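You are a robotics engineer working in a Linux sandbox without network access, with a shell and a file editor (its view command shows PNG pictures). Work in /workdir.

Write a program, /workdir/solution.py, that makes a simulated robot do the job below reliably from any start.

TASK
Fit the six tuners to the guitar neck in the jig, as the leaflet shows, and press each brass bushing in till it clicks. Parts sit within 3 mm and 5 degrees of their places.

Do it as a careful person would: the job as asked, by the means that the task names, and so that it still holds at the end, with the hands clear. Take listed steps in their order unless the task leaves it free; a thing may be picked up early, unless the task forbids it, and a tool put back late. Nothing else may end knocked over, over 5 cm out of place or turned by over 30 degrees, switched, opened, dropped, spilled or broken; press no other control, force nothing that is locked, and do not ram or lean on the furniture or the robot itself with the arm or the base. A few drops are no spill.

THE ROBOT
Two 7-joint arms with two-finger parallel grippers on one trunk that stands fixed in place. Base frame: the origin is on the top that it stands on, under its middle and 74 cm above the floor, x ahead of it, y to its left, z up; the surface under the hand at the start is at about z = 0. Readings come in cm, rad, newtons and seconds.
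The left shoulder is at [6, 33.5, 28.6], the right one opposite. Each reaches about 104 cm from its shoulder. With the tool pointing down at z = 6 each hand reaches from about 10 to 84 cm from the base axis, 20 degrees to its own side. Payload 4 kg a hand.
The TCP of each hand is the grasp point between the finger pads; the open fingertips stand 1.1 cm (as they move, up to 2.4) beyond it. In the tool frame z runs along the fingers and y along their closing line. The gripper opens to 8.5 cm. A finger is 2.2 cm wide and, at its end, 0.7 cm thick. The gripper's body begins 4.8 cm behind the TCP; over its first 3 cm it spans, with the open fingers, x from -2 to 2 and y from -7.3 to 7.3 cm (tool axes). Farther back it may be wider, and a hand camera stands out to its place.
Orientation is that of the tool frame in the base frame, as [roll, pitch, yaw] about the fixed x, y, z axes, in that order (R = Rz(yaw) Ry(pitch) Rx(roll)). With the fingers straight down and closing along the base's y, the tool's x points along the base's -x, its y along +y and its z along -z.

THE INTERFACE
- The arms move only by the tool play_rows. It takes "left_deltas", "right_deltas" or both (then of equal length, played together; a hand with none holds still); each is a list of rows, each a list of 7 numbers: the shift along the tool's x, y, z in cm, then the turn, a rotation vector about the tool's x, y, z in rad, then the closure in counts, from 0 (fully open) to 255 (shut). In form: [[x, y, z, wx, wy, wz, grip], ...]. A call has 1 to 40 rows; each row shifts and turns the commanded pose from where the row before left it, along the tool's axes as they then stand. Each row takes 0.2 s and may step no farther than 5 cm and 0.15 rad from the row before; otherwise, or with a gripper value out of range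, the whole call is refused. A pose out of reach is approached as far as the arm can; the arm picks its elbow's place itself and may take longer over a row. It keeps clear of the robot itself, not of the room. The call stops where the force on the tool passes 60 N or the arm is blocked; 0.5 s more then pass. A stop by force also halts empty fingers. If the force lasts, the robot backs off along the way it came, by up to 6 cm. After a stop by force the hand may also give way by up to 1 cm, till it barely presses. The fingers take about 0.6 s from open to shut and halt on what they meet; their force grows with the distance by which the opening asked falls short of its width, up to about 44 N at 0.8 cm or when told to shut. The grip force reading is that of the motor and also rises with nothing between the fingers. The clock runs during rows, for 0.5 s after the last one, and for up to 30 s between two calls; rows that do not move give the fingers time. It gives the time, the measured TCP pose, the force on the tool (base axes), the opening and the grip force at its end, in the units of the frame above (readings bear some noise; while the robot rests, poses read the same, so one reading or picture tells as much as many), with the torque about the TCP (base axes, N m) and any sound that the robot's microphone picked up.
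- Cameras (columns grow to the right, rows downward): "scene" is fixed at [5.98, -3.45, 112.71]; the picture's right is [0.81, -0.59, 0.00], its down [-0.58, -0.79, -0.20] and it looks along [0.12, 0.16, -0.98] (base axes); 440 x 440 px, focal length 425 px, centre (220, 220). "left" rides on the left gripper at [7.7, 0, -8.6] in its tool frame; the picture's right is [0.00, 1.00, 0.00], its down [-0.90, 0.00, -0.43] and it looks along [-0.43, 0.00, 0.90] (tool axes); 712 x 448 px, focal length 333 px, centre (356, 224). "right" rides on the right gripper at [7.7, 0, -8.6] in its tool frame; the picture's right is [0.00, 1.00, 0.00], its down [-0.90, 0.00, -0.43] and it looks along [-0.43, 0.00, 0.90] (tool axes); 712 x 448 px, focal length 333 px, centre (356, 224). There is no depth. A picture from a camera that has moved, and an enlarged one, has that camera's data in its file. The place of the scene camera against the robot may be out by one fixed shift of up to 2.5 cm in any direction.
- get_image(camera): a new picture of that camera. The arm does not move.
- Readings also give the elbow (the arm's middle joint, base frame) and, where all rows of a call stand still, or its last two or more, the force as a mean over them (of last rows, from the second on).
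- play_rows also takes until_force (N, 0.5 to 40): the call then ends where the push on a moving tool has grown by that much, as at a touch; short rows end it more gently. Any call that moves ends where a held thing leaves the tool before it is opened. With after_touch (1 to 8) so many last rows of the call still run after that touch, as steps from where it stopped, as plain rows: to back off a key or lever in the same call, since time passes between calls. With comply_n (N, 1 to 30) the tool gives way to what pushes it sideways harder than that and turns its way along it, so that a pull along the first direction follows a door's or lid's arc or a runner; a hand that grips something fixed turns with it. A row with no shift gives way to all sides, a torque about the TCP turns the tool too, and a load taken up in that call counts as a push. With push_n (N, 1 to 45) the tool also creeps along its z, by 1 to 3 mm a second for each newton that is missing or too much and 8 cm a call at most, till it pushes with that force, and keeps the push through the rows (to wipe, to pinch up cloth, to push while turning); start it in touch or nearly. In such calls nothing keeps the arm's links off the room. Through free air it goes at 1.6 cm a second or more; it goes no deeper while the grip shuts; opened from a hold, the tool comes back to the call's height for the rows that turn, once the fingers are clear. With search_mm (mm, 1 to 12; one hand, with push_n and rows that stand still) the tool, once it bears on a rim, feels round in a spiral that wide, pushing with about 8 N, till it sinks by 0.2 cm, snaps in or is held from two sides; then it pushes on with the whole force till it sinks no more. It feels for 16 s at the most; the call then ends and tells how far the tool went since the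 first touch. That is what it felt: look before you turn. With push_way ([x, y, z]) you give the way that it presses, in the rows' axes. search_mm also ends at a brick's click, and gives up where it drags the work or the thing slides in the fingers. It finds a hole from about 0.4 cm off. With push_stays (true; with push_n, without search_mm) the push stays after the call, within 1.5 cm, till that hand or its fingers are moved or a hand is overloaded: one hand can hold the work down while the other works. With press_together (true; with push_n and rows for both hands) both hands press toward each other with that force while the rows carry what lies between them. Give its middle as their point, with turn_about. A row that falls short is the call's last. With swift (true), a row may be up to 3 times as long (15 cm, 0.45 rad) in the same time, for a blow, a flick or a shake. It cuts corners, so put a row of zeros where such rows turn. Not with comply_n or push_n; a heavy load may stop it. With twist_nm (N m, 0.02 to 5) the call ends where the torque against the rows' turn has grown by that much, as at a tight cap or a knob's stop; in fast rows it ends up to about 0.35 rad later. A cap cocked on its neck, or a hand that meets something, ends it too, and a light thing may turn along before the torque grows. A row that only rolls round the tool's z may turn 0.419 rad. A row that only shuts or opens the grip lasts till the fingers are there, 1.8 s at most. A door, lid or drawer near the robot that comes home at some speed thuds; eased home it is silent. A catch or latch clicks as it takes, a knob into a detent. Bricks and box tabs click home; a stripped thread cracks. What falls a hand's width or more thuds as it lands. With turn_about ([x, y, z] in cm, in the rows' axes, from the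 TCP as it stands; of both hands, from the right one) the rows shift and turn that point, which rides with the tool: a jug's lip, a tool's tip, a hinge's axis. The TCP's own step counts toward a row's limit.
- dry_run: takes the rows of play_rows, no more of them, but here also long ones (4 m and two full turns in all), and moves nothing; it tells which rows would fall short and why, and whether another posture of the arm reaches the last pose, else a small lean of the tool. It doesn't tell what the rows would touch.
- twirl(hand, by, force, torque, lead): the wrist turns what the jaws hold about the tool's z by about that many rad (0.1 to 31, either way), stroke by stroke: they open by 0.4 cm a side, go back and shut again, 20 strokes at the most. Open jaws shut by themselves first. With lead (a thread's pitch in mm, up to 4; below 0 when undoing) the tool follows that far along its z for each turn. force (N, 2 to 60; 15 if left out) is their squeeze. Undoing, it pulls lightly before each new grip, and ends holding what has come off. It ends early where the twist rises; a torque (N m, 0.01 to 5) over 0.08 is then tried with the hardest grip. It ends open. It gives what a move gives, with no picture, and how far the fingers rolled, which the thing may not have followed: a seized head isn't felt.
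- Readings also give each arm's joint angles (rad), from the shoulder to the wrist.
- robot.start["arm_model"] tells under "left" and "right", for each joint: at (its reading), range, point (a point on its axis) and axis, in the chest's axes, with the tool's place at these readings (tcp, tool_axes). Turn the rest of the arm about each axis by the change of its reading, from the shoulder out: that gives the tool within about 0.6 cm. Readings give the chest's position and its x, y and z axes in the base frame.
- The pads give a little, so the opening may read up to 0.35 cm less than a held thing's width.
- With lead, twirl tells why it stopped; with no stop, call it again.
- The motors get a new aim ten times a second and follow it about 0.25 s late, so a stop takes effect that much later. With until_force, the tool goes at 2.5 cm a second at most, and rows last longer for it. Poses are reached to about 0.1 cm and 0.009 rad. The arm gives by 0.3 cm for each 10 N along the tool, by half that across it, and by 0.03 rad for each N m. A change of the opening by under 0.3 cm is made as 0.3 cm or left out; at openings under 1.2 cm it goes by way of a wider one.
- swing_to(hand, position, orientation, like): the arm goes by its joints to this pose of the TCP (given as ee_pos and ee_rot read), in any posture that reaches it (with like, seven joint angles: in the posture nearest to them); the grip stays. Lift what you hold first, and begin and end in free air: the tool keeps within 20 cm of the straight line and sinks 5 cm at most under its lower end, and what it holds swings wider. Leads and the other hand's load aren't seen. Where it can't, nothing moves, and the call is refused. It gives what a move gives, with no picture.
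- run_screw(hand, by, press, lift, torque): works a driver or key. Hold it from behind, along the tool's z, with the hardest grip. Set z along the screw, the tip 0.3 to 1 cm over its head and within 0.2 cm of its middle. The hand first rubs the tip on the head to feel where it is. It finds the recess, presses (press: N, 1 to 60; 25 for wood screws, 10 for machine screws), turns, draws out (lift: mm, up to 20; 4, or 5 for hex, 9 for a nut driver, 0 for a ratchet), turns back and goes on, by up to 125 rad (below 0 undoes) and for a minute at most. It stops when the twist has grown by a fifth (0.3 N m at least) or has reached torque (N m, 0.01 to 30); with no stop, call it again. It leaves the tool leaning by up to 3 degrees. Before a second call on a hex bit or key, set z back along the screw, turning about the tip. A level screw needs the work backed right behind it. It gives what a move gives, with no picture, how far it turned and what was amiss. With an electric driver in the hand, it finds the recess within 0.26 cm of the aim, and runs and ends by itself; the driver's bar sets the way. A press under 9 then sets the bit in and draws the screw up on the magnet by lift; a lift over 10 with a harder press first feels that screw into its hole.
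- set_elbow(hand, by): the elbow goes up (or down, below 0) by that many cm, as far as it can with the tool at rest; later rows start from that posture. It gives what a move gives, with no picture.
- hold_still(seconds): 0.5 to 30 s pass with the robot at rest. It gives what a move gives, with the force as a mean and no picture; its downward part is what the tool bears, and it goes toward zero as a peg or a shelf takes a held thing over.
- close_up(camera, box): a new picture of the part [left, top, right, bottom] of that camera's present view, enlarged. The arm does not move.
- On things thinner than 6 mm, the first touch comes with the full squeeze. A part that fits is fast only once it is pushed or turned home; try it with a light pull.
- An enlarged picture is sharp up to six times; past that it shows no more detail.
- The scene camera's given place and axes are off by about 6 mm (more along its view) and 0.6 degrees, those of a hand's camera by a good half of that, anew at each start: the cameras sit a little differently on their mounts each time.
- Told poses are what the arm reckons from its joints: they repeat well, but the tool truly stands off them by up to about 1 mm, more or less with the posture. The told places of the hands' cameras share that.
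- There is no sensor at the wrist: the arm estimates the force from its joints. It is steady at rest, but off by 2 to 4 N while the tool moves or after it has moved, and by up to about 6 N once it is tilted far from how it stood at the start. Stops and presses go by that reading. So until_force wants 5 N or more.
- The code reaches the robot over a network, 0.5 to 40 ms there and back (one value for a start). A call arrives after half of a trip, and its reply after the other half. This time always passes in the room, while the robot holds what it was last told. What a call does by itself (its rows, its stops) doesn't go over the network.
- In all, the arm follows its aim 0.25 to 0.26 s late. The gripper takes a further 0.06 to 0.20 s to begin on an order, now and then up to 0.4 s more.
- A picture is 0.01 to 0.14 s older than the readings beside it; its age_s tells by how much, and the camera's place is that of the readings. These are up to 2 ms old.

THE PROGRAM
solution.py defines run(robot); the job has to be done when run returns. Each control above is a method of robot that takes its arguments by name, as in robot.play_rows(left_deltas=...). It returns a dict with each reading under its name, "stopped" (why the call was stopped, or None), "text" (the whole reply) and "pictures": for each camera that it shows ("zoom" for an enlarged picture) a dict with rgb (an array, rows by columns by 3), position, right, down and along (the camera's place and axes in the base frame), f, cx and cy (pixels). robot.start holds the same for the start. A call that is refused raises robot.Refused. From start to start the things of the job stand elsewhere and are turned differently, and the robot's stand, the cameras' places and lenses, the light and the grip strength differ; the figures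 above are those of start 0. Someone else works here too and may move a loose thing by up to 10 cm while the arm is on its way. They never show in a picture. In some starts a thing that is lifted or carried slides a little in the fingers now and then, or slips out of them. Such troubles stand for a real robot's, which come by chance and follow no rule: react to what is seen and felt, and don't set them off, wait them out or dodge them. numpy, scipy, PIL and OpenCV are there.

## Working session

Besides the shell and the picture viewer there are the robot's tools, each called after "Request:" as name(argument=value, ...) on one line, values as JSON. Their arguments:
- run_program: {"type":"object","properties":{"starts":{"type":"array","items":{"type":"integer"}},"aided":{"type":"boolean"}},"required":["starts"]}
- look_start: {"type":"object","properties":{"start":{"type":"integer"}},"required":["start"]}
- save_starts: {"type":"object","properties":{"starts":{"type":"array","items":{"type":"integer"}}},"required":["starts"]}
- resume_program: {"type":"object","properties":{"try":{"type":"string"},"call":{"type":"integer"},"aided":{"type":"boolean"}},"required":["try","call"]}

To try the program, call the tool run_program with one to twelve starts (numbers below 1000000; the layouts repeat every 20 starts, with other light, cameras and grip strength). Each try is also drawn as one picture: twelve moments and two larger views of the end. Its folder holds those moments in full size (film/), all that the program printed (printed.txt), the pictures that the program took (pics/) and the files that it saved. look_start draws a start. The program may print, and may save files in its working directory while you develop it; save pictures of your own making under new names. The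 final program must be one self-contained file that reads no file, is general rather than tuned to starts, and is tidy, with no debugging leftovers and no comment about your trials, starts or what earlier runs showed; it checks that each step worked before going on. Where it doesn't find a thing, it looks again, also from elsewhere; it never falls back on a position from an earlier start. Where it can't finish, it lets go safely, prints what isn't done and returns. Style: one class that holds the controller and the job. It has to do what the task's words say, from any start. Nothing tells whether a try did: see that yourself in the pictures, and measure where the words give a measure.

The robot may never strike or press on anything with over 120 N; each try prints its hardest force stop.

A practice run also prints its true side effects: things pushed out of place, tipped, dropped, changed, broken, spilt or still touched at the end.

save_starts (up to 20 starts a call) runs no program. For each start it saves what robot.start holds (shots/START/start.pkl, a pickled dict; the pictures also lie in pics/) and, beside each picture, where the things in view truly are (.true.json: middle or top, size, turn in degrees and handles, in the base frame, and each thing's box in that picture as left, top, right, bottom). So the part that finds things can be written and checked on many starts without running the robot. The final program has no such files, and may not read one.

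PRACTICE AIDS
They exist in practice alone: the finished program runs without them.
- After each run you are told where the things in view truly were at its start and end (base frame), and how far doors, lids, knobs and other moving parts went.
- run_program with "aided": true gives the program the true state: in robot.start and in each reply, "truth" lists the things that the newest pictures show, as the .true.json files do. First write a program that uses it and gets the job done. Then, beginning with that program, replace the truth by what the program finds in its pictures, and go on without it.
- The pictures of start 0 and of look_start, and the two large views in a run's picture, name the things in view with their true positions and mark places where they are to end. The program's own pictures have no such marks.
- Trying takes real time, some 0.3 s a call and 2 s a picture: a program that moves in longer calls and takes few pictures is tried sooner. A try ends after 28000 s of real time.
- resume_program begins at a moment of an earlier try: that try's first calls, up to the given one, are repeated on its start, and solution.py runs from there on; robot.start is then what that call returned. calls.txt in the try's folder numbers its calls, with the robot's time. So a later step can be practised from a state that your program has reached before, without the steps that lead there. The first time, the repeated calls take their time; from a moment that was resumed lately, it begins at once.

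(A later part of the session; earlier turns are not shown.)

```bash
cd /workdir; cat dev/parts/10_head.py dev/parts/20_shapes.py dev/parts/25_grips.py
```

```text
"""Fit six tuners to a guitar neck in its jig and press the six bushings home.

Lengths are in cm, angles in rad, poses are 4 x 4 matrices in the base frame.
The jig and the neck share one frame: its origin lies under the middle pair of
posts, x runs toward the tip of the head and z is up.  A tuner's origin is under
its post, with the knob toward -x; a bushing's is at the end of its barrel.
"""
from types import SimpleNamespace as Record

import cv2
import numpy as np
from scipy.ndimage import gaussian_filter1d
from scipy.optimize import least_squares
from scipy.spatial import ConvexHull
from scipy.spatial.transform import Rotation

HANDS = ("left", "right")
OTHER = {"left": "right", "right": "left"}
UP = np.array([0.0, 0.0, 1.0])
FULL_OPENING = 8.52
CAMERA_IN_TOOL = np.array([7.7, 0.0, -8.6])
CAMERA_PITCH = 0.4445
HOVER = 6.0
PROBES = ((0, 0), (0, 0), (1, 0), (0, 1), (0, -1), (-1, 0), (1, 1), (1, -1), (-1, 1), (-1, -1), (2, 0), (0, 2), (0, -2), (-2, 0))

POSTS = ((-4.0, 2.22), (0.0, 2.02), (4.0, 1.82))
NEST_FLOOR, NEST_TOP = 2.2, 2.7
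TUNER_BODY, TUNER_HEIGHT = 1.0, 3.8
NECK_SEAT = NEST_FLOOR + TUNER_BODY
HEAD_TOP, BOARD_TOP = 1.4, 2.6
NUT, HEEL, SCALE_LENGTH = -10.5, -57.6, 64.8
NECK_BALANCE = -27.0
BARREL, BUSHING_HEIGHT = 0.7, 1.1
STRIP_SIZE = (27.0, 3.6, 0.8)
SHELF_SIZE = (37.8, 19.5, 16.8)
LEAFLET_WIDTH, LEAFLET_LENGTH, LEAFLET_LEAN = 42.0, 30.5, 0.52


class Setback(Exception):
    """A step did not work out; the caller may look again and retry."""


# ---------------------------------------------------------------- geometry

def shift(x=0.0, y=0.0, z=0.0):
    pose = np.eye(4)
    pose[:3, 3] = x, y, z
    return pose


def spin(x=0.0, y=0.0, z=0.0):
    pose = np.eye(4)
    pose[:3, :3] = Rotation.from_rotvec([x, y, z]).as_matrix()
    return pose


def inverse(pose):
    return np.linalg.inv(pose)


def carry(pose, points):
    return np.asarray(points, float) @ pose[:3, :3].T + pose[:3, 3]


def unit(vectors):
    return vectors / np.maximum(np.linalg.norm(vectors, axis=-1, keepdims=True), 1e-9)


def heading(pose):
    return np.arctan2(pose[1, 0], pose[0, 0])


def tilt(pose):
    return np.arccos(np.clip(pose[2, 2], -1, 1))


def wrap(angle):
    return (angle + np.pi) % (2 * np.pi) - np.pi


def turn_between(first, second):
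    """Rotation vector from the first pose to the second, in the first one's axes."""
    return Rotation.from_matrix(first[:3, :3].T @ second[:3, :3]).as_rotvec()


def distance(first, second):
    return np.linalg.norm(first[:3, 3] - second[:3, 3])


def pointing_down(yaw, lean=0.0):
    """Tool orientation; at yaw 0 the camera is on the -x side, and a lean raises it."""
    return spin(z=yaw) @ spin(y=np.pi + lean)


def camera_over(target, reach, yaw, slant=0.0):
    """Tool pose whose camera looks at the target from that far, slanted off the vertical."""
    return (shift(*target) @ pointing_down(yaw, -slant) @ shift(z=-reach)
            @ spin(y=CAMERA_PITCH) @ shift(*-CAMERA_IN_TOOL))


def fingertip(opening):
    """How far the fingertips stand beyond the TCP."""
    return 2.41 - 5.7 + np.sqrt(5.7 ** 2 - (opening / 2 - 0.61) ** 2)


def block(pose, low, high, radius=0.0):
    """An obstacle: a box between two corners in the given frame, grown by a radius."""
    low, high = np.array(low, float), np.array(high, float)
    return pose @ shift(*(low + high) / 2), (high - low) / 2, radius


def capsule(first, second, radius):
    along = np.array(second, float) - first
    pose = shift(*first) @ spin(z=np.arctan2(along[1], along[0])) @ spin(y=np.arccos(unit(along)[2]))
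    return block(pose, (0, 0, 0), (0, 0, np.linalg.norm(along)), radius)


def gaps(points, radii, blocks):
    """Distance from each ball to the nearest of the blocks."""
    flat = points.reshape(-1, 3)
    nearest = np.full(len(flat), 99.0)
    for pose, half, radius in blocks:
        out = np.abs((flat - pose[:3, 3]) @ pose[:3, :3]) - half
        away = np.sqrt((np.maximum(out, 0) ** 2).sum(1)) + np.minimum(out.max(1), 0)
        nearest = np.minimum(nearest, away - radius)
    return nearest.reshape(points.shape[:-1]) - radii


def hand_balls(opening):
    """The hand as balls (x, y, z, radius) in the tool frame, margins included."""
    tip, half = fingertip(opening), opening / 2
    balls = [(0, 0, -z, 4.6) for z in (12, 15, 18, 21)] + [(0, 0, -z, 5.2) for z in (25, 28)]
    balls += [(-4.2, 0, -9.3, 2.2), (-4.2, 0, -11, 2.2), (8.1, 0, -9.9, 2.5), (5.3, 0, -11.6, 1.6)]
    balls += [(5.8, y, -15.1, 2.7) for y in (-3, 0, 3)]
    for side in (-1, 1):
        balls += [(x, side * (half + 0.35), tip - 0.35, 0.35) for x in (-0.75, 0, 0.75)]
        balls += [(x, side * (half + 0.35), tip - 0.1, 0.1) for x in (-1.0, 1.0)]
        balls += [(x, side * (half + 0.65), tip - z, 0.75) for x in (-0.5, 0.5) for z in (1.25, 2.2, 3.2)]
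        lower = np.array([0, side * (half + 2.3), tip - 5.2, 1.7])
        upper = np.array([0, side * (5.3 + 0.08 * opening), -6.7 - 0.2 * opening, 1.7])
        balls += [(0, side * (half + 0.9), tip - 4.8, 1.7), lower, (lower + upper) / 2, upper]
        balls += [(0, side * 1.8, -7.3, 2.7)]
    return np.array(balls, float)


# -------------------------------------------------------------- kinematics

def read_arm(start, hand):
    model = start["arm_model"][hand]
    chest = shift(*start["chest position"])
    chest[:3, :3] = np.array(start["chest axes"]).T
    tool = shift(*model["tcp"])
    tool[:3, :3] = Rotation.from_matrix(np.array(model["tool_axes"]).T).as_matrix()
    arm = Record(at=np.array(model["at"]), limits=np.array(model["range"]), tool=chest @ tool,
                 points=carry(chest, model["point"]), axes=unit(np.array(model["axis"]) @ chest[:3, :3].T))
    arm.upright, arm.joints, arm.signs = (item[0] for item in forward(arm, np.zeros((1, 7))))
    return arm


def forward(arm, postures):
    """Tool poses, joint places and joint axes for rows of joint angles."""
    pose = np.tile(np.eye(4), (len(postures), 1, 1))
    points, axes = [], []
    for angles, point, axis in zip((postures - arm.at).T, arm.points, arm.axes):
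        points.append(pose[:, :3, :3] @ point + pose[:, :3, 3])
        axes.append(pose[:, :3, :3] @ axis)
        step = np.tile(np.eye(4), (len(postures), 1, 1))
        step[:, :3, :3] = Rotation.from_rotvec(angles[:, None] * axis).as_matrix()
        step[:, :3, 3] = point - step[:, :3, :3] @ point
        pose = pose @ step
    return pose @ arm.tool, np.stack(points, 1), np.stack(axes, 1)


def follow(arm, postures, goal, rounds=4):
    """Change the postures as little as possible to bring the tool to the goal; keep those that get there."""
    for _ in range(rounds):
        poses, points, axes = forward(arm, postures)
        jacobian = np.concatenate([np.cross(axes, poses[:, None, :3, 3] - points) / 100, axes], 2)
        turn = Rotation.from_matrix(goal[:3, :3] @ poses[:, :3, :3].transpose(0, 2, 1)).as_rotvec()
        error = np.concatenate([(goal[:3, 3] - poses[:, :3, 3]) / 100, turn], 1)[..., None]
        gram = jacobian.transpose(0, 2, 1) @ jacobian + 2e-5 * np.eye(6)
        postures = postures + (jacobian @ np.linalg.solve(gram, error))[..., 0]
    miss = np.linalg.norm(forward(arm, postures)[0][:, :3, 3] - goal[:3, 3], axis=1)
    inside = (postures > arm.limits[:, 0] + 0.04) & (postures < arm.limits[:, 1] - 0.04)
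    return postures, inside.all(1) & (miss < 0.1)


def postures_for(arm, goal):
    """Joint angles that reach the goal, over a range of elbow places."""
    shoulder = arm.joints[1]
    upper, fore, hand = np.diff([*arm.joints[1::2, 2], arm.upright[2, 3]])
    line = carry(goal, (0, 0, -hand)) - shoulder
    span = np.linalg.norm(line)
    if not 20 < span < upper + fore - 1:
        return np.zeros((0, 7))
    line /= span
    bend = np.arccos((span ** 2 - upper ** 2 - fore ** 2) / (2 * upper * fore))
    rise = np.arccos((upper ** 2 + span ** 2 - fore ** 2) / (2 * upper * span))
    above = unit(UP - line[2] * line)
    swivel = np.radians([1, -12, 12, -25, 25, -40, 40, -55, 55])[:, None]
    out = np.cos(swivel) * above + np.sin(swivel) * np.cross(line, above)
    along, hinge = np.cos(rise) * line + np.sin(rise) * out, np.cross(out, line)
    elbow = Rotation.from_matrix(np.stack([np.cross(hinge, along), hinge, along], 2))
    wrist = (elbow * Rotation.from_euler("y", bend)).inv() * Rotation.from_matrix(goal[:3, :3] @ arm.upright[:3, :3].T)
    seeds = np.column_stack([ball_angles(elbow), np.full(len(swivel), bend), ball_angles(wrist)])
    for first in (0, 4):
        flipped = seeds.copy()
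        flipped[:, first:first + 3] = flipped[:, first:first + 3] * (1, -1, 1) + (np.pi, 0, np.pi)
        seeds = np.vstack([seeds, flipped])
    seeds[:, ::2] *= np.sign(arm.signs[::2, 2])
    seeds = wrap(seeds)
    seeds = seeds[(np.abs(seeds[:, 2]) < 1.7) & (np.abs(seeds[:, 4]) < 2.0)]
    if not len(seeds):
        return seeds
    postures, good = follow(arm, seeds, goal)
    return postures[good]


def ball_angles(rotations):
    """Angles about z, y and z that make up the rotations."""
    m = rotations.as_matrix()
    return np.column_stack([np.arctan2(m[:, 1, 2], m[:, 0, 2]), np.arccos(np.clip(m[:, 2, 2], -1, 1)),
                            np.arctan2(m[:, 2, 1], -m[:, 2, 0])])


def strain(postures):
    """How awkward postures are: twisted, near a joint's end or near a singularity."""
    q = np.abs(postures)
    return (q[..., 2] ** 2 + 0.5 * q[..., 4] ** 2 + 0.5 * (postures[..., 5] < 0)
            + 4 * np.maximum(0, q[..., 6] - 2.6) + 5 * np.maximum(0, q[..., 3] - 2.35)
            + 4 * np.maximum(0, 0.3 - q[..., 5]) + 3 * np.maximum(0, 0.6 - q[..., 3])
            + 3 * np.maximum(0, q[..., 5] - 1.8))


# ------------------------------------------------------------------ shapes

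def edge_rows(first, second, one_face, other_face, sharp, step):
    """Points along an edge: place, direction, its two faces' normals, sharpness and length.

    An edge shows only on the outline (sharpness 0), with its first face (1) or with either (2).
    """
    length = np.linalg.norm(second - first)
    count = int(length / step) + 1
    places = first + np.outer((np.arange(count) + 0.5) / count, second - first)
    rest = np.r_[(second - first) / length, one_face, other_face, sharp, length / count]
    return np.hstack([places, np.tile(rest, (count, 1))])


def solid(corners, step=0.15, creases=False):
    """Edges and bounding planes of a convex body."""
    hull = ConvexHull(corners)
    rows = []
    for face, (vertices, neighbours) in enumerate(zip(hull.simplices, hull.neighbors)):
        for k, other in enumerate(neighbours):
            normals = hull.equations[[face, other], :3]
            if face < other and normals[0] @ normals[1] < 0.9999:
                sharp = 2 * (creases and np.abs(normals[:, 2]).max() > 0.999)
                rows.append(edge_rows(*hull.points[np.delete(vertices, k)], *normals, sharp, step))
    return np.vstack(rows), np.unique(hull.equations.round(5), axis=0)


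def contour(points, z, step=0.15, face=1, sharp=True):
    """Edges along a level line; the material lies to its left, under (or, face -1, over) it."""
    points = np.column_stack([points, np.full(len(points), z)])
    return np.vstack([edge_rows(a, b, face * UP, unit(np.cross(b - a, UP)), sharp, step)
                      for a, b in zip(points, points[1:])]), None


def circle(radius, x=0.0, y=0.0, sides=24):
    angles = np.linspace(0, 2 * np.pi, sides + 1)
    return np.column_stack([x + radius * np.cos(angles), y + radius * np.sin(angles)])


def lathe(*rings):
    return np.vstack([np.column_stack([circle(radius)[1:], np.full(24, z)]) for radius, z in rings])


def slab(half_outline, bottom, top, bevel):
    """Corners of a bevelled plate that is symmetric about its x axis."""
    outline = np.vstack([half_outline, np.array(half_outline) * (1, -1)])
    middle = (outline.min(0) + outline.max(0)) / 2
    inner = middle + (outline - middle) * (1 - 2 * bevel / np.ptp(outline, axis=0))
    levels = ((inner, bottom), (outline, bottom + bevel), (outline, top - bevel), (inner, top))
    return np.vstack([np.column_stack([ring, np.full(len(ring), z)]) for ring, z in levels])


def box_corners(low, high):
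    return np.array([np.where(pick, high, low) for pick in np.ndindex(2, 2, 2)], float)


def make_shape(pieces, red=False):
    edges = np.vstack([rows for rows, _ in pieces])
    owner = np.concatenate([np.full(len(rows), k) for k, (rows, _) in enumerate(pieces)])
    return Record(edges=edges, owner=owner, red=red, solids=[planes for _, planes in pieces],
                  centre=(edges[:, :3].min(0) + edges[:, :3].max(0)) / 2)


def post_piece(bottom):
    rows, planes = solid(lathe((0.3, bottom), (0.3, 3.63), (0.205, TUNER_HEIGHT)), creases=True)
    return rows[rows[:, 2] > bottom + 0.01], planes


def tuner_shape():
    body = [(-1.29, 0.82), (-1.25, 0.9), (-1.17, 0.94), (0.34, 0.94), (0.58, 0.89), (0.79, 0.75), (0.93, 0.54), (0.98, 0.3)]
    knob = [(-2.54, 0.62), (-2.61, 0.7), (-3.39, 0.9), (-3.64, 0.89), (-3.87, 0.77), (-4.02, 0.57), (-4.08, 0.32)]
    shaft = carry(shift(z=0.5) @ spin(y=np.pi / 2), lathe((0.31, -2.6), (0.31, -1.2)))
    return make_shape([solid(slab(body, 0, 0.98, 0), creases=True), solid(slab(knob, 0.23, 0.77, 0.15)), solid(shaft),
                       solid(lathe((0.46, 0.9), (0.46, 1.4), (0.3, 1.6))), post_piece(1.5)])


def bushing_shape():
    return make_shape([solid(lathe((0.41, 0), (0.47, 0.08), (0.47, BARREL + 0.1))),
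                       solid(lathe((0.75, BARREL), (0.75, 1.02), (0.6, 1.08), (0.33, BUSHING_HEIGHT))),
                       contour(circle(0.32)[::-1], BUSHING_HEIGHT + 0.01), contour(circle(0.32)[::-1], -0.01, face=-1)])


def nest_shape():
    lines = [[(6.5, -3.9), (6.5, 3.9)], [(-6.5, 3.9), (-6.5, -3.9)]]
    half = [[(b, 4.2), (a, 4.2)] for a, b in ((-6.2, -4.7), (-3.3, -0.7), (0.7, 3.3), (4.7, 6.2))]
    for x, y in POSTS:
        half += [[(x + 1.01, y + 0.9), (x + 1.01, y - 0.5)], [(x + 0.6, y - 1.01), (x - 0.6, y - 1.01)],
                 [(x - 1.01, y - 0.5), (x - 1.01, y + 0.9)]]
    lines += half + [np.array(line)[::-1] * (1, -1) for line in half]
    return make_shape([contour(line, z, 0.2, face, False) for line in lines
                       for z, face in ((NEST_TOP, 1), (NEST_FLOOR, -1))], red=True)


def head_pieces():
    rim = [(-8.8, -2.45), (-7.7, -3.0), (-6.7, -3.7), (6.5, -3.08), (8.15, 0.8), (7.0, 3.05), (-6.7, 3.7), (-7.7, 3.0), (-8.8, 2.45)]
    return [contour(rim, HEAD_TOP, 0.3)] + [contour(circle(0.5, x, side * y)[::-1], HEAD_TOP)
                                            for x, y in POSTS for side in (-1, 1)]


def neck_half_width(x):
    return np.interp(x, (HEEL, NUT), (2.8, 2.15))


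def inlay_dots():
    frets = NUT - SCALE_LENGTH * (1 - 2 ** (-np.arange(22) / 12))
    places = [(3, 0), (5, 0), (7, 0), (9, 0), (12, -1), (12, 1), (15, 0), (17, 0), (19, 0)]
    return np.array([((frets[k - 1] + frets[k]) / 2, y, BOARD_TOP) for k, y in places])


def neck_shape():
    board = [(x, side * neck_half_width(x)) for x, side in ((NUT, 1), (HEEL, 1), (HEEL, -1), (NUT, -1))]
    return make_shape(head_pieces() + [contour(board, BOARD_TOP, 0.6)]
                      + [contour(circle(0.3, x, y, 12), BOARD_TOP) for x, y, _ in DOTS])


def placed_blocks(pose, boxes):
    return [block(pose, low, high) for low, high in boxes]


DOTS = inlay_dots()
NEST_CORNERS = np.array([(x, y, NEST_TOP) for x in (-6.5, 6.5) for y in (-4.2, 4.2)])
NEST_SHAPE, HEAD_SHAPE, POST_SHAPE = nest_shape(), make_shape(head_pieces()), make_shape([post_piece(TUNER_BODY + HEAD_TOP)])
JIG_SHAPE = make_shape([contour([(7.5, -4.7), (7.5, 4.7), (HEEL, 4.7), (HEEL, -4.7), (7.5, -4.7)], 1.2, 0.6)])
JIG_BLOCKS = [((-57.6, -4.7, 0), (7.5, 4.7, 1.2)), ((-6.5, -4.2, 0), (6.5, 4.2, NEST_TOP)),
              ((-56.1, -4, 0), (-51.1, 4, NECK_SEAT)), ((-54, -3.7, 0), (-53.2, 3.7, 4.7))]
STRIP_BLOCKS = [((-13.5, -1.8, 0), (13.5, 1.8, 0.8))] + [((x - 0.25, -0.25, 0), (x + 0.25, 0.25, 1.5))
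                                                         for x in np.linspace(-11.25, 11.25, 6)]
TUNER = Record(
    name="tuner", shape=tuner_shape(), holds=[(2.9, 0.6, (0.9, 0.5, 0.25))],
    blocks=[((-4.1, -0.95, 0), (1, 0.95, TUNER_BODY)), ((-0.3, -0.3, 0), (0.3, 0.3, TUNER_HEIGHT))],
    balls=np.array([(x, y, 0.5, 0.55) for x in (-3.6, -2.4, -0.9, 0.5) for y in (-0.45, 0.45)] + [(0, 0, 3.3, 0.5)]))
BUSHING = Record(
    name="bushing", shape=bushing_shape(), holds=[(0.87, 1.5, (0.45, 0.3, 0.15)), (0.25, 0.95, (0.35, 0.2, 0.1))],
    blocks=[((-0.7, -0.7, 0), (0.7, 0.7, BUSHING_HEIGHT))],
    balls=np.array([(0, 0, 0.7, 0.75)]))
NECK = Record(
    name="neck", shape=neck_shape(),
    blocks=[((-9, -3.7, 0), (8.1, 3.7, HEAD_TOP)), ((-33, -2.45, 0), (-9, 2.45, 2.8)), ((HEEL, -2.8, 0), (-33, 2.8, 2.8))],
    balls=np.array([(x, y, 1.4, 1.6) for x in np.linspace(HEEL + 1.3, 6.8, 22)
                    for y in ((-1.5, 1.5) if x < NUT else (-2.4, 0, 2.4))]))


def grips_for(part):
    """Ways to hold a tuner or bushing as it lies, the best first.

    The jaws close level and square to the part's axis.  Each way has tool poses in the
    part's frame, from a deep and central hold to one by the fingertips' corner.
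    """
    up = part.pose[2, :3]
    standing = abs(up[2]) > 0.95
    yaws = np.radians(np.arange(-180, 180, 15)) if standing else wrap(np.arctan2(up[1], up[0]) + np.array([0, np.pi]))
    solids = [planes for planes in part.kind.shape.solids if planes is not None]
    grips = []
    for lean in np.radians(np.arange(-180, 180, 15 if standing else 6)):
        for yaw in yaws:
            turned = pointing_down(yaw, lean)
            slant = np.pi - tilt(part.pose @ turned)
            for z, width, bites in part.kind.holds if slant < 1.08 else ():
                tip = fingertip(width)
                pads = [(x, side * (width / 2 + 0.09), tip) for x in np.linspace(-1.1, 1.1, 9) for side in (-1, 1)]
                poses = [shift(z=z) @ turned @ shift(aside, 0, bite - tip)
                         for aside in (0, 0.35, -0.35, 0.6, -0.6) for bite in bites]
                poses = [pose for pose in poses if all(
                    (carry(pose, pads) @ planes[:, :3].T + planes[:, 3]).max(1).min() > 0.07 for planes in solids)]
                hidden = 0.25 * yaw ** 2 if part.kind is TUNER else 1.5 - width
                grips.append(Record(poses=poses, width=width, cost=2.5 * slant ** 2 + 0.4 * slant + hidden))
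    return sorted(grips, key=lambda grip: grip.cost)
```

```bash
cd /workdir; cat dev/parts/30_vision.py dev/parts/35_class.py
```

```text
# ------------------------------------------------------------------ vision

def aim(view, mount):
    """Set the view's camera pose from the told one and the correction of its mount."""
    view.pose = view.told @ shift(*mount[:3]) @ spin(*mount[3:])
    view.eye = view.pose[:3, 3]
    return view


def make_view(picture, mount, tool, opening):
    told = shift(*picture["position"])
    told[:3, :3] = Rotation.from_matrix(np.column_stack([picture[k] for k in ("right", "down", "along")])).as_matrix()
    rgb = picture["rgb"].astype(np.float32)
    tip, half = fingertip(opening), opening / 2
    fingers = [((-1.25, half - 0.05, tip - 4), (1.25, half + 0.9, tip + 0.15)),
               ((-1.25, half - 0.05, tip - 4), (1.25, half + 1.5, tip - 0.4)),
               ((-2.1, half - 0.6, tip - 8), (2.1, half + 3.8, tip - 3.3))]
    covers = [ConvexHull(carry(tool, box_corners(*corners) * (1, side, 1))).equations[:, :]
              for corners in fingers for side in (-1, 1)]
    return aim(Record(rgb=rgb, tone=np.log(rgb + 20), told=told, f=picture["f"], covers=covers,
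                      centre=np.array([picture["cx"], picture["cy"]]) - 0.5, size=np.array(rgb.shape[1::-1])), mount)


def project(view, points):
    local = (np.asarray(points, float) - view.eye) @ view.pose[:3, :3]
    return view.centre + view.f * local[..., :2] / np.maximum(local[..., 2:], 0.1)


def ground(view, pixels, z):
    """Where the rays through the pixels meet the level z."""
    pixels = np.asarray(pixels, float)
    rays = np.concatenate([(pixels - view.centre) / view.f, np.ones_like(pixels[..., :1])], -1) @ view.pose[:3, :3].T
    return view.eye + rays * (z - view.eye[2]) / np.minimum(rays[..., 2:], -1e-3)


def screened(points, eye, planes):
    """Whether a convex body lies between the points and the eye."""
    start = points @ planes[:, :3].T + planes[:, 3] + 0.01
    slope = (eye - points) @ planes[:, :3].T
    share = -start / np.where(np.abs(slope) < 1e-9, 1e-9, slope)
    return np.where(slope < 0, share, 0).max(1).clip(0) < np.where(slope >= 0, share, 1).min(1).clip(None, 1)


def in_sight(view, points, border=3):
    pixels = project(view, points)
    seen = ((pixels > border) & (pixels < view.size - 1 - border)).all(1)
    for planes in view.covers:
        seen[seen] = ~screened(points[seen], view.eye, planes)
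    return seen


def covered_by(view, *things):
    """The view, knowing that things (shape, pose) hide what is behind them."""
    more = [planes @ inverse(pose) for shape, pose in things for planes in shape.solids if planes is not None]
    return Record(**{**vars(view), "covers": view.covers + more})


def visible_edges(view, shape, pose):
    """The shape's edges that show in the view: places, pixels, outward normals there, and lengths."""
    eye = carry(inverse(pose), view.eye)
    toward = eye - shape.edges[:, :3]
    one, other = ((toward * shape.edges[:, k:k + 3]).sum(1) > 0 for k in (6, 9))
    keep = np.choose(shape.edges[:, 12].astype(int), [one != other, one, one | other])
    edges, owner = shape.edges[keep], shape.owner[keep]
    keep = np.ones(len(edges), bool)
    for k, planes in enumerate(shape.solids):
        if planes is not None:
            keep &= (owner == k) | ~screened(edges[:, :3], eye, planes)
    keep[keep] = in_sight(view, carry(pose, edges[keep, :3]))
    edges = edges[keep]
    points = carry(pose, edges[:, :3])
    pixels = project(view, points)
    along = project(view, carry(pose, edges[:, :3] + 0.01 * edges[:, 3:6])) - pixels
    outward = project(view, carry(pose, edges[:, :3] + 0.01 * (edges[:, 6:9] + edges[:, 9:12]))) - pixels
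    normals = unit(along[:, ::-1] * (1, -1))
    normals *= np.where((normals * outward).sum(1) < 0, -1, 1)[:, None]
    scale = view.f / ((points - view.eye) @ view.pose[:3, 2])
    lengths = edges[:, 13] * np.linalg.norm(along, axis=1) / (0.01 * scale)
    return Record(points=points, pixels=pixels, normals=normals, scale=scale, lengths=lengths)


def sample(image, pixels):
    pixels = np.asarray(pixels, np.float32)
    return cv2.remap(image, pixels[..., 0], pixels[..., 1], cv2.INTER_LINEAR, borderMode=cv2.BORDER_REPLICATE)


def redness(rgb):
    return (rgb[..., 0] - rgb[..., 1]) / (rgb[..., 0] + rgb[..., 1] + 10)


def edge_offsets(view, edges, reach, red):
    """For each model edge, the offsets (cm) and strengths (0 to 1) of the clearest picture edges near it."""
    scale = np.median(edges.scale)
    blur = max(0.8, min(0.1 * reach, 0.03) * scale)
    steps = np.arange(-int(reach * scale + 3 * blur + 2), int(reach * scale + 3 * blur + 3))
    pixels = edges.pixels[:, None] + steps[:, None] * edges.normals[:, None]
    along = edges.normals[:, None, ::-1] * (1, -1) * max(1.0, 0.022 * scale)
    profile = np.mean([sample(view.rgb if red else view.tone, pixels + k * along) for k in range(-2, 3)], axis=0)
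    if red:
        slope = np.maximum(-gaussian_filter1d(redness(profile), blur, axis=1, order=1), 0) * blur
    else:
        slope = np.linalg.norm(gaussian_filter1d(profile, blur, axis=1, order=1), axis=2) * blur
    before, here, after = slope[:, :-2], slope[:, 1:-1], slope[:, 2:]
    peaks = np.where((here >= before) & (here > after), here, 0)
    offsets = steps[1:-1] + 0.5 * (before - after) / np.minimum(before - 2 * here + after, -1e-9)
    order = np.argsort(-peaks, axis=1)[:, :4]
    peaks = np.take_along_axis(peaks, order, 1)
    strength = peaks ** 2 / (peaks ** 2 + 0.04 ** 2) * (peaks / np.maximum(peaks[:, :1], 1e-9)) ** 0.5
    return np.take_along_axis(offsets, order, 1) / edges.scale[:, None], strength


def fit(views, shape, pose, slack, reach=0.3, origin=None):
    """Refine a pose till the shape's edges lie on the pictures'.

    slack says how far it may be from the origin pose: sideways, up, in tilt and in turn.
    Returns the pose and the share of its visible edges that the pictures bear out.
    """
    origin = pose if origin is None else origin
    stiffness = np.diag(np.array(slack, float)[[0, 0, 1, 2, 2, 3]] ** -2.0)
    for stage in (reach, reach, reach / 2, max(reach / 4, 0.1), 0.08, 0.08):
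        centre = carry(pose, shape.centre)
        gathered = []
        for view in views:
            edges = visible_edges(view, shape, pose)
            if len(edges.points) >= 8:
                local = (edges.points - view.eye) @ view.pose[:3, :3]
                push = np.column_stack([edges.normals, -(edges.normals * local[:, :2]).sum(1) / local[:, 2]])
                push = push @ view.pose[:3, :3].T
                gathered.append((np.hstack([push, np.cross(edges.points - centre, push)]), edges.lengths,
                                 np.maximum(0.018, 0.6 / edges.scale), *edge_offsets(view, edges, stage, shape.red)))
        if not gathered:
            return pose, 0.0
        rows, lengths, grain, offsets, strength = (np.concatenate(item) for item in zip(*gathered))
        moved = np.r_[centre - carry(origin, shape.centre), origin[:3, :3] @ turn_between(origin, pose)]
        change = np.zeros(6)
        for share in (0.6, 0.45, 0.35, 0.25):
            spread = np.maximum(share * stage, grain)[:, None]
            pull = strength * np.exp(-0.5 * ((offsets - (rows @ change)[:, None]) / spread) ** 2)
            wanted = (pull * offsets).sum(1) / np.maximum(pull.sum(1), 1e-9)
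            weight = pull.sum(1) / (pull.sum(1) + 0.15) * lengths / (0.3 * spread[:, 0] ** 2)
            change = np.linalg.solve(rows.T @ (rows * weight[:, None]) + stiffness,
                                     rows.T @ (weight * wanted) - stiffness @ moved)
        pose = shift(*centre + change[:3]) @ spin(*change[3:]) @ shift(*-centre) @ pose
    support = (strength * np.exp(-0.5 * ((offsets - (rows @ change)[:, None]) / (1.5 * grain[:, None])) ** 2)).max(1)
    return pose, float(support @ lengths / lengths.sum())


def edge_maps(view, shrink):
    """Edge strength in eight directions, in a reduced picture."""
    tone = cv2.GaussianBlur(cv2.resize(view.tone, None, fx=shrink, fy=shrink, interpolation=cv2.INTER_AREA), (0, 0), 0.7)
    dx, dy = (cv2.Sobel(tone, cv2.CV_32F, *order, scale=0.125) for order in ((1, 0), (0, 1)))
    size = np.sqrt((dx ** 2 + dy ** 2).sum(2)) + 1e-6
    maps = []
    for angle in np.arange(8) * np.pi / 8:
        share = np.linalg.norm(dx * np.cos(angle) + dy * np.sin(angle), axis=2) / size
        strength = (size ** 2 / (size ** 2 + 0.05 ** 2) * share ** 8).astype(np.float32)
        maps.append(cv2.GaussianBlur(strength, (0, 0), 0.8))
    return np.array(maps)


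def search(view, shape, poses, radius, keep=3):
    """Slide each of the poses about, level, within the radius; return those that match the picture best."""
    centre = carry(poses[0], shape.centre)
    scale = view.f / np.linalg.norm(centre - view.eye)
    shrink = min(1.0, 14 / scale)
    maps = edge_maps(view, shrink)
    steps = np.arange(-int(radius * scale * shrink) - 1, int(radius * scale * shrink) + 2)
    maps = np.pad(maps, ((0, 0), (steps[-1] + 1,) * 2, (steps[-1] + 1,) * 2))
    found = []
    for pose in poses:
        edges = visible_edges(view, shape, pose)
        if len(edges.points) < 8:
            continue
        cells = np.round((edges.pixels + 0.5) * shrink - 0.5).astype(int) + 1
        bins = np.round(np.arctan2(edges.normals[:, 1], edges.normals[:, 0]) * 8 / np.pi).astype(int) % 8
        total = sum(length * maps[k, y:y + len(steps), x:x + len(steps)]
                    for length, k, (x, y) in zip(edges.lengths, bins, cells)) / (edges.lengths.sum() + 1)
        y, x = np.unravel_index(total.argmax(), total.shape)
        centre = carry(pose, shape.centre)
        place = ground(view, project(view, centre) + steps[[x, y]] / shrink, centre[2])
        found.append((total.max(), shift(*place - centre) @ pose))
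    return [pose for _, pose in sorted(found, key=lambda item: -item[0])[:keep]]


def locate(view, shape, poses, radius, slack, keep=3):
    """Search, then refine; return the best pose and its support."""
    fits = [fit([view], shape, pose, slack, 0.2) for pose in search(view, shape, poses, radius, keep)]
    return max(fits, key=lambda item: item[1], default=(poses[0], 0.0))


def blobs(mask, least=1):
    """Pixel lists of the mask's connected patches."""
    count, labels, stats, _ = cv2.connectedComponentsWithStats(mask.astype(np.uint8))
    return [np.argwhere(labels[y:y + h, x:x + w] == k)[:, ::-1] + (x, y)
            for k, (x, y, w, h, area) in enumerate(stats) if k and area >= least]


def rectangle(points):
    """Pose, length and width of the smallest rectangle around points on a level."""
    centre, sides, angle = cv2.minAreaRect(points[:, :2].astype(np.float32))
    return shift(*centre) @ spin(z=np.radians(angle + 90 * (sides[1] > sides[0]))), max(sides), min(sides)


def nest_guesses(view):
    """Poses of the red patches that have the nest's size."""
    for patch in blobs(redness(cv2.GaussianBlur(view.rgb, (0, 0), 1)) > 0.36, 400):
        pose, length, width = rectangle(ground(view, patch, NEST_TOP))
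        if abs(length - 13) < 1.2 and abs(width - 8.4) < 1.2:
            yield pose


class TunerFitter:
    """Controls both arms and does the job."""

    def __init__(self, robot):
        self.robot, self.reading = robot, robot.start
        self.arms = {hand: read_arm(robot.start, hand) for hand in HANDS}
        self.aimed = {hand: self.tool(hand) for hand in HANDS}
        self.closure = dict.fromkeys(HANDS, 0)
        self.mount = {hand: np.zeros(6) for hand in HANDS}
        self.lens = {}
        for hand in HANDS:
            view = make_view(robot.start["pictures"][hand], self.mount[hand], self.tool(hand), FULL_OPENING)
            self.lens[hand] = Record(place=inverse(self.tool(hand)) @ view.told, f=view.f, centre=view.centre, size=view.size)
        self.jig = self.strip = self.held = None
        self.furniture = [block(np.eye(4), (-200, -200, 0), (200, 200, 21))]
        self.parts = []
        self.clicks = 0
```

```bash
cd /workdir; cat dev/parts/40_motion.py dev/parts/50_look.py
```

```text
    # ------------------------------------------------------------ readings

    def tool(self, hand):
        pose = shift(*self.reading[hand + "_ee_pos"])
        pose[:3, :3] = Rotation.from_euler("xyz", self.reading[hand + "_ee_rot"]).as_matrix()
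        return pose

    def posture(self, hand):
        return np.array(self.reading[hand + "_joint angles"], float)

    def opening(self, hand):
        return self.reading[hand + "_opening"]

    def command(self, control, **arguments):
        """Run one of the robot's controls and return why it stopped early, if it did."""
        self.reading = getattr(self.robot, control)(**arguments)
        self.clicks += "click" in self.reading["text"]
        return self.reading["stopped"]

    # ----------------------------------------------------------- obstacles

    def robot_blocks(self, hand, other=None):
        """The trunk, both arms' bases and the other arm, in its present or the given posture."""
        blocks = [block(np.eye(4), (0, 0, 0), (0, 0, 3.5), 5.0),
                  block(np.eye(4), (-11, -2.7, 7), (7, 2.7, 11), 0.7),
                  capsule((-0.5, 0, 10), (-19, 0, 100), 2.7),
                  block(np.eye(4), (-30, -12, 88), (0, 12, 115))]
        for arm in self.arms.values():
            blocks.append(capsule(arm.joints[0] * (1, 1, 0), arm.joints[1], 6.0))
        other = self.posture(OTHER[hand]) if other is None else other
        (tool,), (joints,), _ = forward(self.arms[OTHER[hand]], other[None])
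        reach = self.opening(OTHER[hand]) / 2 + 1.5
        return blocks + [capsule(joints[1], joints[3], 7.0), capsule(joints[3], joints[5], 6.5),
                         capsule(joints[5], carry(tool, (0, 0, -12)), 6.0),
                         block(tool, (-5, -7, -16), (9.5, 7, -3), 1.0),
                         block(tool, (-1.1, -reach, -3), (1.1, reach, 2.4), 1.0)]

    def room_blocks(self, without=None):
        """Everything known to stand on the bench."""
        blocks = [block(np.eye(4), (-200, -200, -50), (200, 200, 0))] + self.furniture
        if self.jig is not None:
            blocks += placed_blocks(self.jig, JIG_BLOCKS)
        if self.strip is not None:
            blocks += placed_blocks(self.strip, STRIP_BLOCKS)
        for part in self.parts:
            if part is not without and part.pose is not None and part is not self.held:
                blocks += placed_blocks(part.pose, part.kind.blocks)
        return blocks

    def moving_balls(self, hand, opening=None):
        """The hand and what it holds, as balls in the tool frame."""
        balls = hand_balls(self.opening(hand) if opening is None else opening)
        if self.held is not None and self.held.hand == hand:
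            load = self.held.kind.balls
            balls = np.vstack([balls, np.column_stack([carry(self.held.in_hand, load[:, :3]), load[:, 3]])])
        return balls

    def clearance(self, hand, postures, balls, blocks):
        """For each posture, the least distance of hand and arm from the blocks."""
        tools, joints, _ = forward(self.arms[hand], postures)
        points = np.einsum("nij,kj->nki", tools[:, :3, :3], balls[:, :3]) + tools[:, None, :3, 3]
        links = [joints[:, 3] + share * (joints[:, 5] - joints[:, 3]) for share in np.linspace(0, 1, 6)]
        links += [joints[:, 3] + share * (joints[:, 1] - joints[:, 3]) for share in (0.16, 0.32, 0.48, 0.64)]
        radii = np.r_[balls[:, 3], np.linspace(7.5, 6, 6), np.full(4, 7.0)]
        return gaps(np.concatenate([points, np.stack(links, 1)], 1), radii, blocks).min(1)

    def best_posture(self, hand, goals, balls, blocks, room=1.0, near=None):
        """Cost and joint angles at the first goal, from which the later goals lie in straight, clear reach."""
        arm = self.arms[hand]
        postures = along = postures_for(arm, goals[0])
        if not len(postures):
            return None
        cost = strain(postures) + 0.12 * np.abs(postures - (self.posture(hand) if near is None else near)).max(1)
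        good = self.clearance(hand, postures, balls, blocks) > room
        for goal in goals[1:]:
            along, reached = follow(arm, along, goal)
            good &= reached & (self.clearance(hand, along, balls[:4], blocks) > 0)
            cost += strain(along)
        if not good.any():
            return None
        best = np.argmin(np.where(good, cost, np.inf))
        return cost[best], postures[best]

    # -------------------------------------------------------------- motion

    def route(self, hand, goal):
        """Postures that lead to the goal without touching anything."""
        arm, start = self.arms[hand], self.posture(hand)
        balls, blocks = self.moving_balls(hand), self.room_blocks() + self.robot_blocks(hand)
        ends = self.clearance(hand, np.array([start, goal]), balls, blocks)

        def clear(first, second):
            count = int(np.abs(second - first) @ (40, 40, 30, 30, 18, 18, 3 + np.abs(balls[:, 0]).max() / 3)) + 3
            postures = np.linspace(first, second, count)
            points = forward(arm, postures)[0][:, :3, 3]
            needed = np.minimum(1.2, np.min([end - 0.15 + 0.1 * np.linalg.norm(points - tool[:3, 3], axis=1)
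                                             for end, tool in zip(ends, tools)], axis=0))
            return (self.clearance(hand, postures, balls, blocks) > needed).all()

        def raised(posture, tool, by):
            postures, good = follow(arm, posture[None], shift(*by) @ tool, 8)
            return postures[0] if good[0] else posture

        tools = forward(arm, np.array([start, goal]))[0]
        if clear(start, goal):
            return [goal]
        random = np.random.default_rng(0)
        lifts = [(0, 0, z) for z in (3, 7, 12, 20, 28)]
        lifts += [random.uniform((-15, -15, 0), (15, 15, 30)) for _ in range(12)]
        outward = [start] + [q for q in (raised(start, tools[0], by) for by in lifts) if clear(start, q)]
        inward = [goal] + [q for q in (raised(goal, tools[1], by) for by in lifts) if clear(q, goal)]
        pairs = sorted(np.ndindex(len(outward), len(inward)), key=lambda pair: sum(pair) + max(pair))
        for i, j in pairs[1:40]:
            if clear(outward[i], inward[j]):
                return outward[i:i + bool(i)] + inward[j:j + bool(j)] + [goal]
        for _ in range(250):
            i, j = random.integers(len(outward)), random.integers(len(inward))
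            via = outward[i] + random.random(7) * (inward[j] - outward[i]) + random.normal(0, 0.3, 7)
            via = np.clip(via, arm.limits[:, 0] + 0.1, arm.limits[:, 1] - 0.1)
            upright = forward(arm, via[None])[0][0, 2, 2] < -0.5
            if upright and clear(outward[i], via) and clear(via, inward[j]):
                return outward[i:i + bool(i)] + [via] + inward[j:j + bool(j)] + [goal]
        raise Setback(f"no clear way for the {hand} arm")

    def swing(self, hand, goal, splits=3):
        """Go by the joints, in pieces short enough to stay on the checked way."""
        ends = np.array([self.posture(hand), goal])
        if np.abs(ends[1] - ends[0]).max() < 0.004:
            return
        tools = forward(self.arms[hand], np.linspace(*ends, 9))[0]
        points = tools[:, :3, 3]
        stray = np.linalg.norm(points - np.linspace(points[0], points[-1], 9), axis=1).max()
        try:
            if stray > 12 or points[:, 2].min() < points[[0, -1], 2].min() - 3:
                raise self.robot.Refused("too far from a straight line")
            self.command("swing_to", hand=hand, position=points[-1].tolist(), like=goal.tolist(),
                         orientation=Rotation.from_matrix(tools[-1, :3, :3]).as_euler("xyz").tolist())
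        except self.robot.Refused as reason:
            if "too far" not in str(reason): print("REFUSED", hand, ends, reason)
            if splits:
                self.swing(hand, ends.mean(0), splits - 1)
                self.swing(hand, goal, splits - 1)
                return
            self.glide(hand, tools[-1])
        stopped = self.reading["stopped"]
        self.aimed[hand] = self.tool(hand) if stopped else tools[-1]
        if stopped:
            raise Setback(stopped)

    def travel(self, hand, goal):
        for posture in self.route(hand, goal):
            self.swing(hand, posture)

    def reach(self, hand, goals):
        """Bring the hand to the handiest of the poses that it can get to."""
        balls, blocks = self.moving_balls(hand), self.room_blocks() + self.robot_blocks(hand)
        options = [self.best_posture(hand, [goal], balls, blocks, 1.5) for goal in goals]
        for _, posture in sorted(filter(None, options), key=lambda option: option[0])[:3]:
            try:
                return self.travel(hand, posture)
            except Setback as reason:
                print(f"{hand} hand: {reason}")
        raise Setback(f"the {hand} hand cannot get there")

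    def glide(self, hand, goal, pace=2.0, **options):
        """Move straight to the goal, by so many cm a row; return why it stopped early, if it did."""
        pose = start = self.aimed[hand]
        way, turn = goal[:3, 3] - pose[:3, 3], turn_between(pose, goal)
        count = int(min(40, 1 + max(np.linalg.norm(way) / pace, np.linalg.norm(turn) / min(0.12, 0.06 * pace))))
        rows = []
        for _ in range(count):
            rows.append([*(way @ pose[:3, :3] / count).tolist(), *(turn / count).tolist(), self.closure[hand]])
            pose = pose @ spin(*turn / count)
        stopped = self.command("play_rows", **{hand + "_deltas": rows}, **options)
        if stopped:
            share = (self.tool(hand) - start)[:3, 3] @ way / max(way @ way, 1e-6)
            goal = shift(*share * way) @ start @ spin(*share * turn)
        self.aimed[hand] = goal if distance(goal, self.tool(hand)) < 0.3 else self.tool(hand)
        return stopped

    def push(self, hand, force, rows=3, **options):
        """Press straight down with the force (N)."""
        stopped = self.rest(hand, rows, push_n=force, push_way=(-self.tool(hand)[2, :3]).tolist(), **options)
        self.aimed[hand] = self.tool(hand)
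        return stopped

    def rest(self, hand, rows, **options):
        return self.command("play_rows", **{hand + "_deltas": [[0] * 6 + [self.closure[hand]]] * rows}, **options)

    def set_opening(self, hand, opening):
        self.closure[hand] = int(np.clip(round((FULL_OPENING - opening) * 30), 0, 255))
        return self.rest(hand, 2)

    def parking(self, hand):
        """Posture that keeps an idle arm out to its own side."""
        side = 1 if hand == "left" else -1
        bearing = (0 if self.jig is None else self.bench_heading()) + side * 1.45
        posture = np.array([wrap(bearing) * np.sign(self.arms[hand].signs[0, 2]), -0.15, 0, 2.05, 0, 1.24, 0])
        posture[6] = np.clip(self.posture(hand)[6], -2.0, 2.0)
        return posture

    def park(self, hand):
        if np.abs(self.posture(hand) - self.parking(hand)).max() > 0.3:
            self.travel(hand, self.parking(hand))

    def bench_heading(self):
        """The direction across the jig that leads away from the robot."""
        across = self.jig[:2, 1] * np.sign(self.jig[:2, 1] @ self.jig[:2, 3])
        return np.arctan2(across[1], across[0])

    # ------------------------------------------------------------- looking

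    def camera(self, hand):
        """The hand's camera as it stands, without a picture."""
        lens = self.lens[hand]
        return aim(Record(**vars(lens), told=self.tool(hand) @ lens.place, covers=[]), self.mount[hand])

    def look(self, hand, points=None, margin=1.0):
        """Take a picture; given points, enlarge it to them and the margin (cm) around them."""
        if points is None:
            picture = self.robot.get_image(camera=hand)["pictures"][hand]
        else:
            camera = self.camera(hand)
            pixels = project(camera, points)
            border = margin * camera.f / np.linalg.norm(np.mean(points, axis=0) - camera.eye)
            size = camera.size * np.clip(((np.ptp(pixels, axis=0) + 2 * border) / camera.size).max(), 1 / 6, 0.95)
            corner = np.clip((pixels.min(0) + pixels.max(0) - size) / 2, 0.01, camera.size - size - 0.01)
            picture = self.robot.close_up(camera=hand, box=[*corner.tolist(), *(corner + size).tolist()])["pictures"]["zoom"]
        return make_view(picture, self.mount[hand], self.tool(hand), self.opening(hand))

    def look_from(self, hand, target, reach, slant=0.0, yaws=(0, np.pi)):
        """Bring the camera over the target; the yaws count from the bench's direction."""
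        base = 0 if self.jig is None else self.bench_heading()
        self.reach(hand, [camera_over(target, reach, base + yaw, slant) for yaw in yaws])
        return self.look(hand)

    def find_jig(self):
        for hand, target in (("left", (24, 22, 0)), ("right", (24, -20, 0)), ("left", (34, 10, 0)), ("right", (34, -8, 0)),
                             ("left", (30, 40, 0)), ("right", (30, -40, 0))):
            try:
                view = self.look_from(hand, target, 52, yaws=(-0.5, 0, 0.5))
            except Setback as reason:
                print(reason)
                continue
            for guess in nest_guesses(view):
                close = self.look(hand, carry(guess, NEST_CORNERS), 3)
                pose, support = max((fit([close], NEST_SHAPE, guess @ spin(z=turn), (1, 0.5, 0.01, 0.1), 0.6)
                                     for turn in (0, np.pi)), key=lambda item: item[1])
                if support > 0.4:
                    self.jig = shift(*pose[:2, 3]) @ spin(z=heading(pose))
                    return
        raise Setback("the jig was not found")

    def bench(self):
        """Frame at the jig's middle with x pointing away from the robot."""
        return shift(*carry(self.jig, (-25, 0, 0))) @ spin(z=self.bench_heading())

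    def calibrate(self, hand):
        """Find how the camera truly sits on the hand, by turning and shifting the hand over the nest."""
        self.park(OTHER[hand])
        above = carry(self.jig, (0, 0, 15))
        outward = np.arctan2(*(self.arms[hand].joints[1] - above)[1::-1])
        self.reach(hand, [shift(*above) @ pointing_down(outward + turn) for turn in (0, -0.3, 0.3)])
        middle = self.tool(hand)
        seen = []
        for move in (spin(z=-1.3), spin(z=1.3), shift(4, 0, -8), shift(2, 5, -2), shift(2, -5, -2)):
            self.glide(hand, middle @ move, 4.0)
            self.rest(hand, 2)
            view = self.look(hand, carry(self.jig, NEST_CORNERS), 1.5)
            pose, support = fit([view], NEST_SHAPE, self.jig, (1, 1, 0.03, 0.1), 0.8)
            if support > 0.4:
                seen.append((view.told, carry(inverse(view.pose) @ pose, NEST_CORNERS)))
        if len(seen) < 3:
            raise Setback(f"the {hand} camera does not see the nest well")

        def misfit(values):
            corners = carry(shift(*values[6:8]) @ spin(z=values[8]), NEST_CORNERS)
            mount = shift(*values[:3]) @ spin(*values[3:6])
            errors = [(carry(told @ mount, points) - corners) / (0.03, 0.03, 0.06) for told, points in seen]
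            return np.r_[np.ravel(errors), values[:3] / 0.3, values[3:6] / 0.006]

        result = least_squares(misfit, np.r_[np.zeros(6), self.jig[:2, 3], heading(self.jig)], loss="soft_l1")
        values = result.x
        self.mount[hand], self.jig = values[:6], shift(*values[6:8]) @ spin(z=values[8])
```

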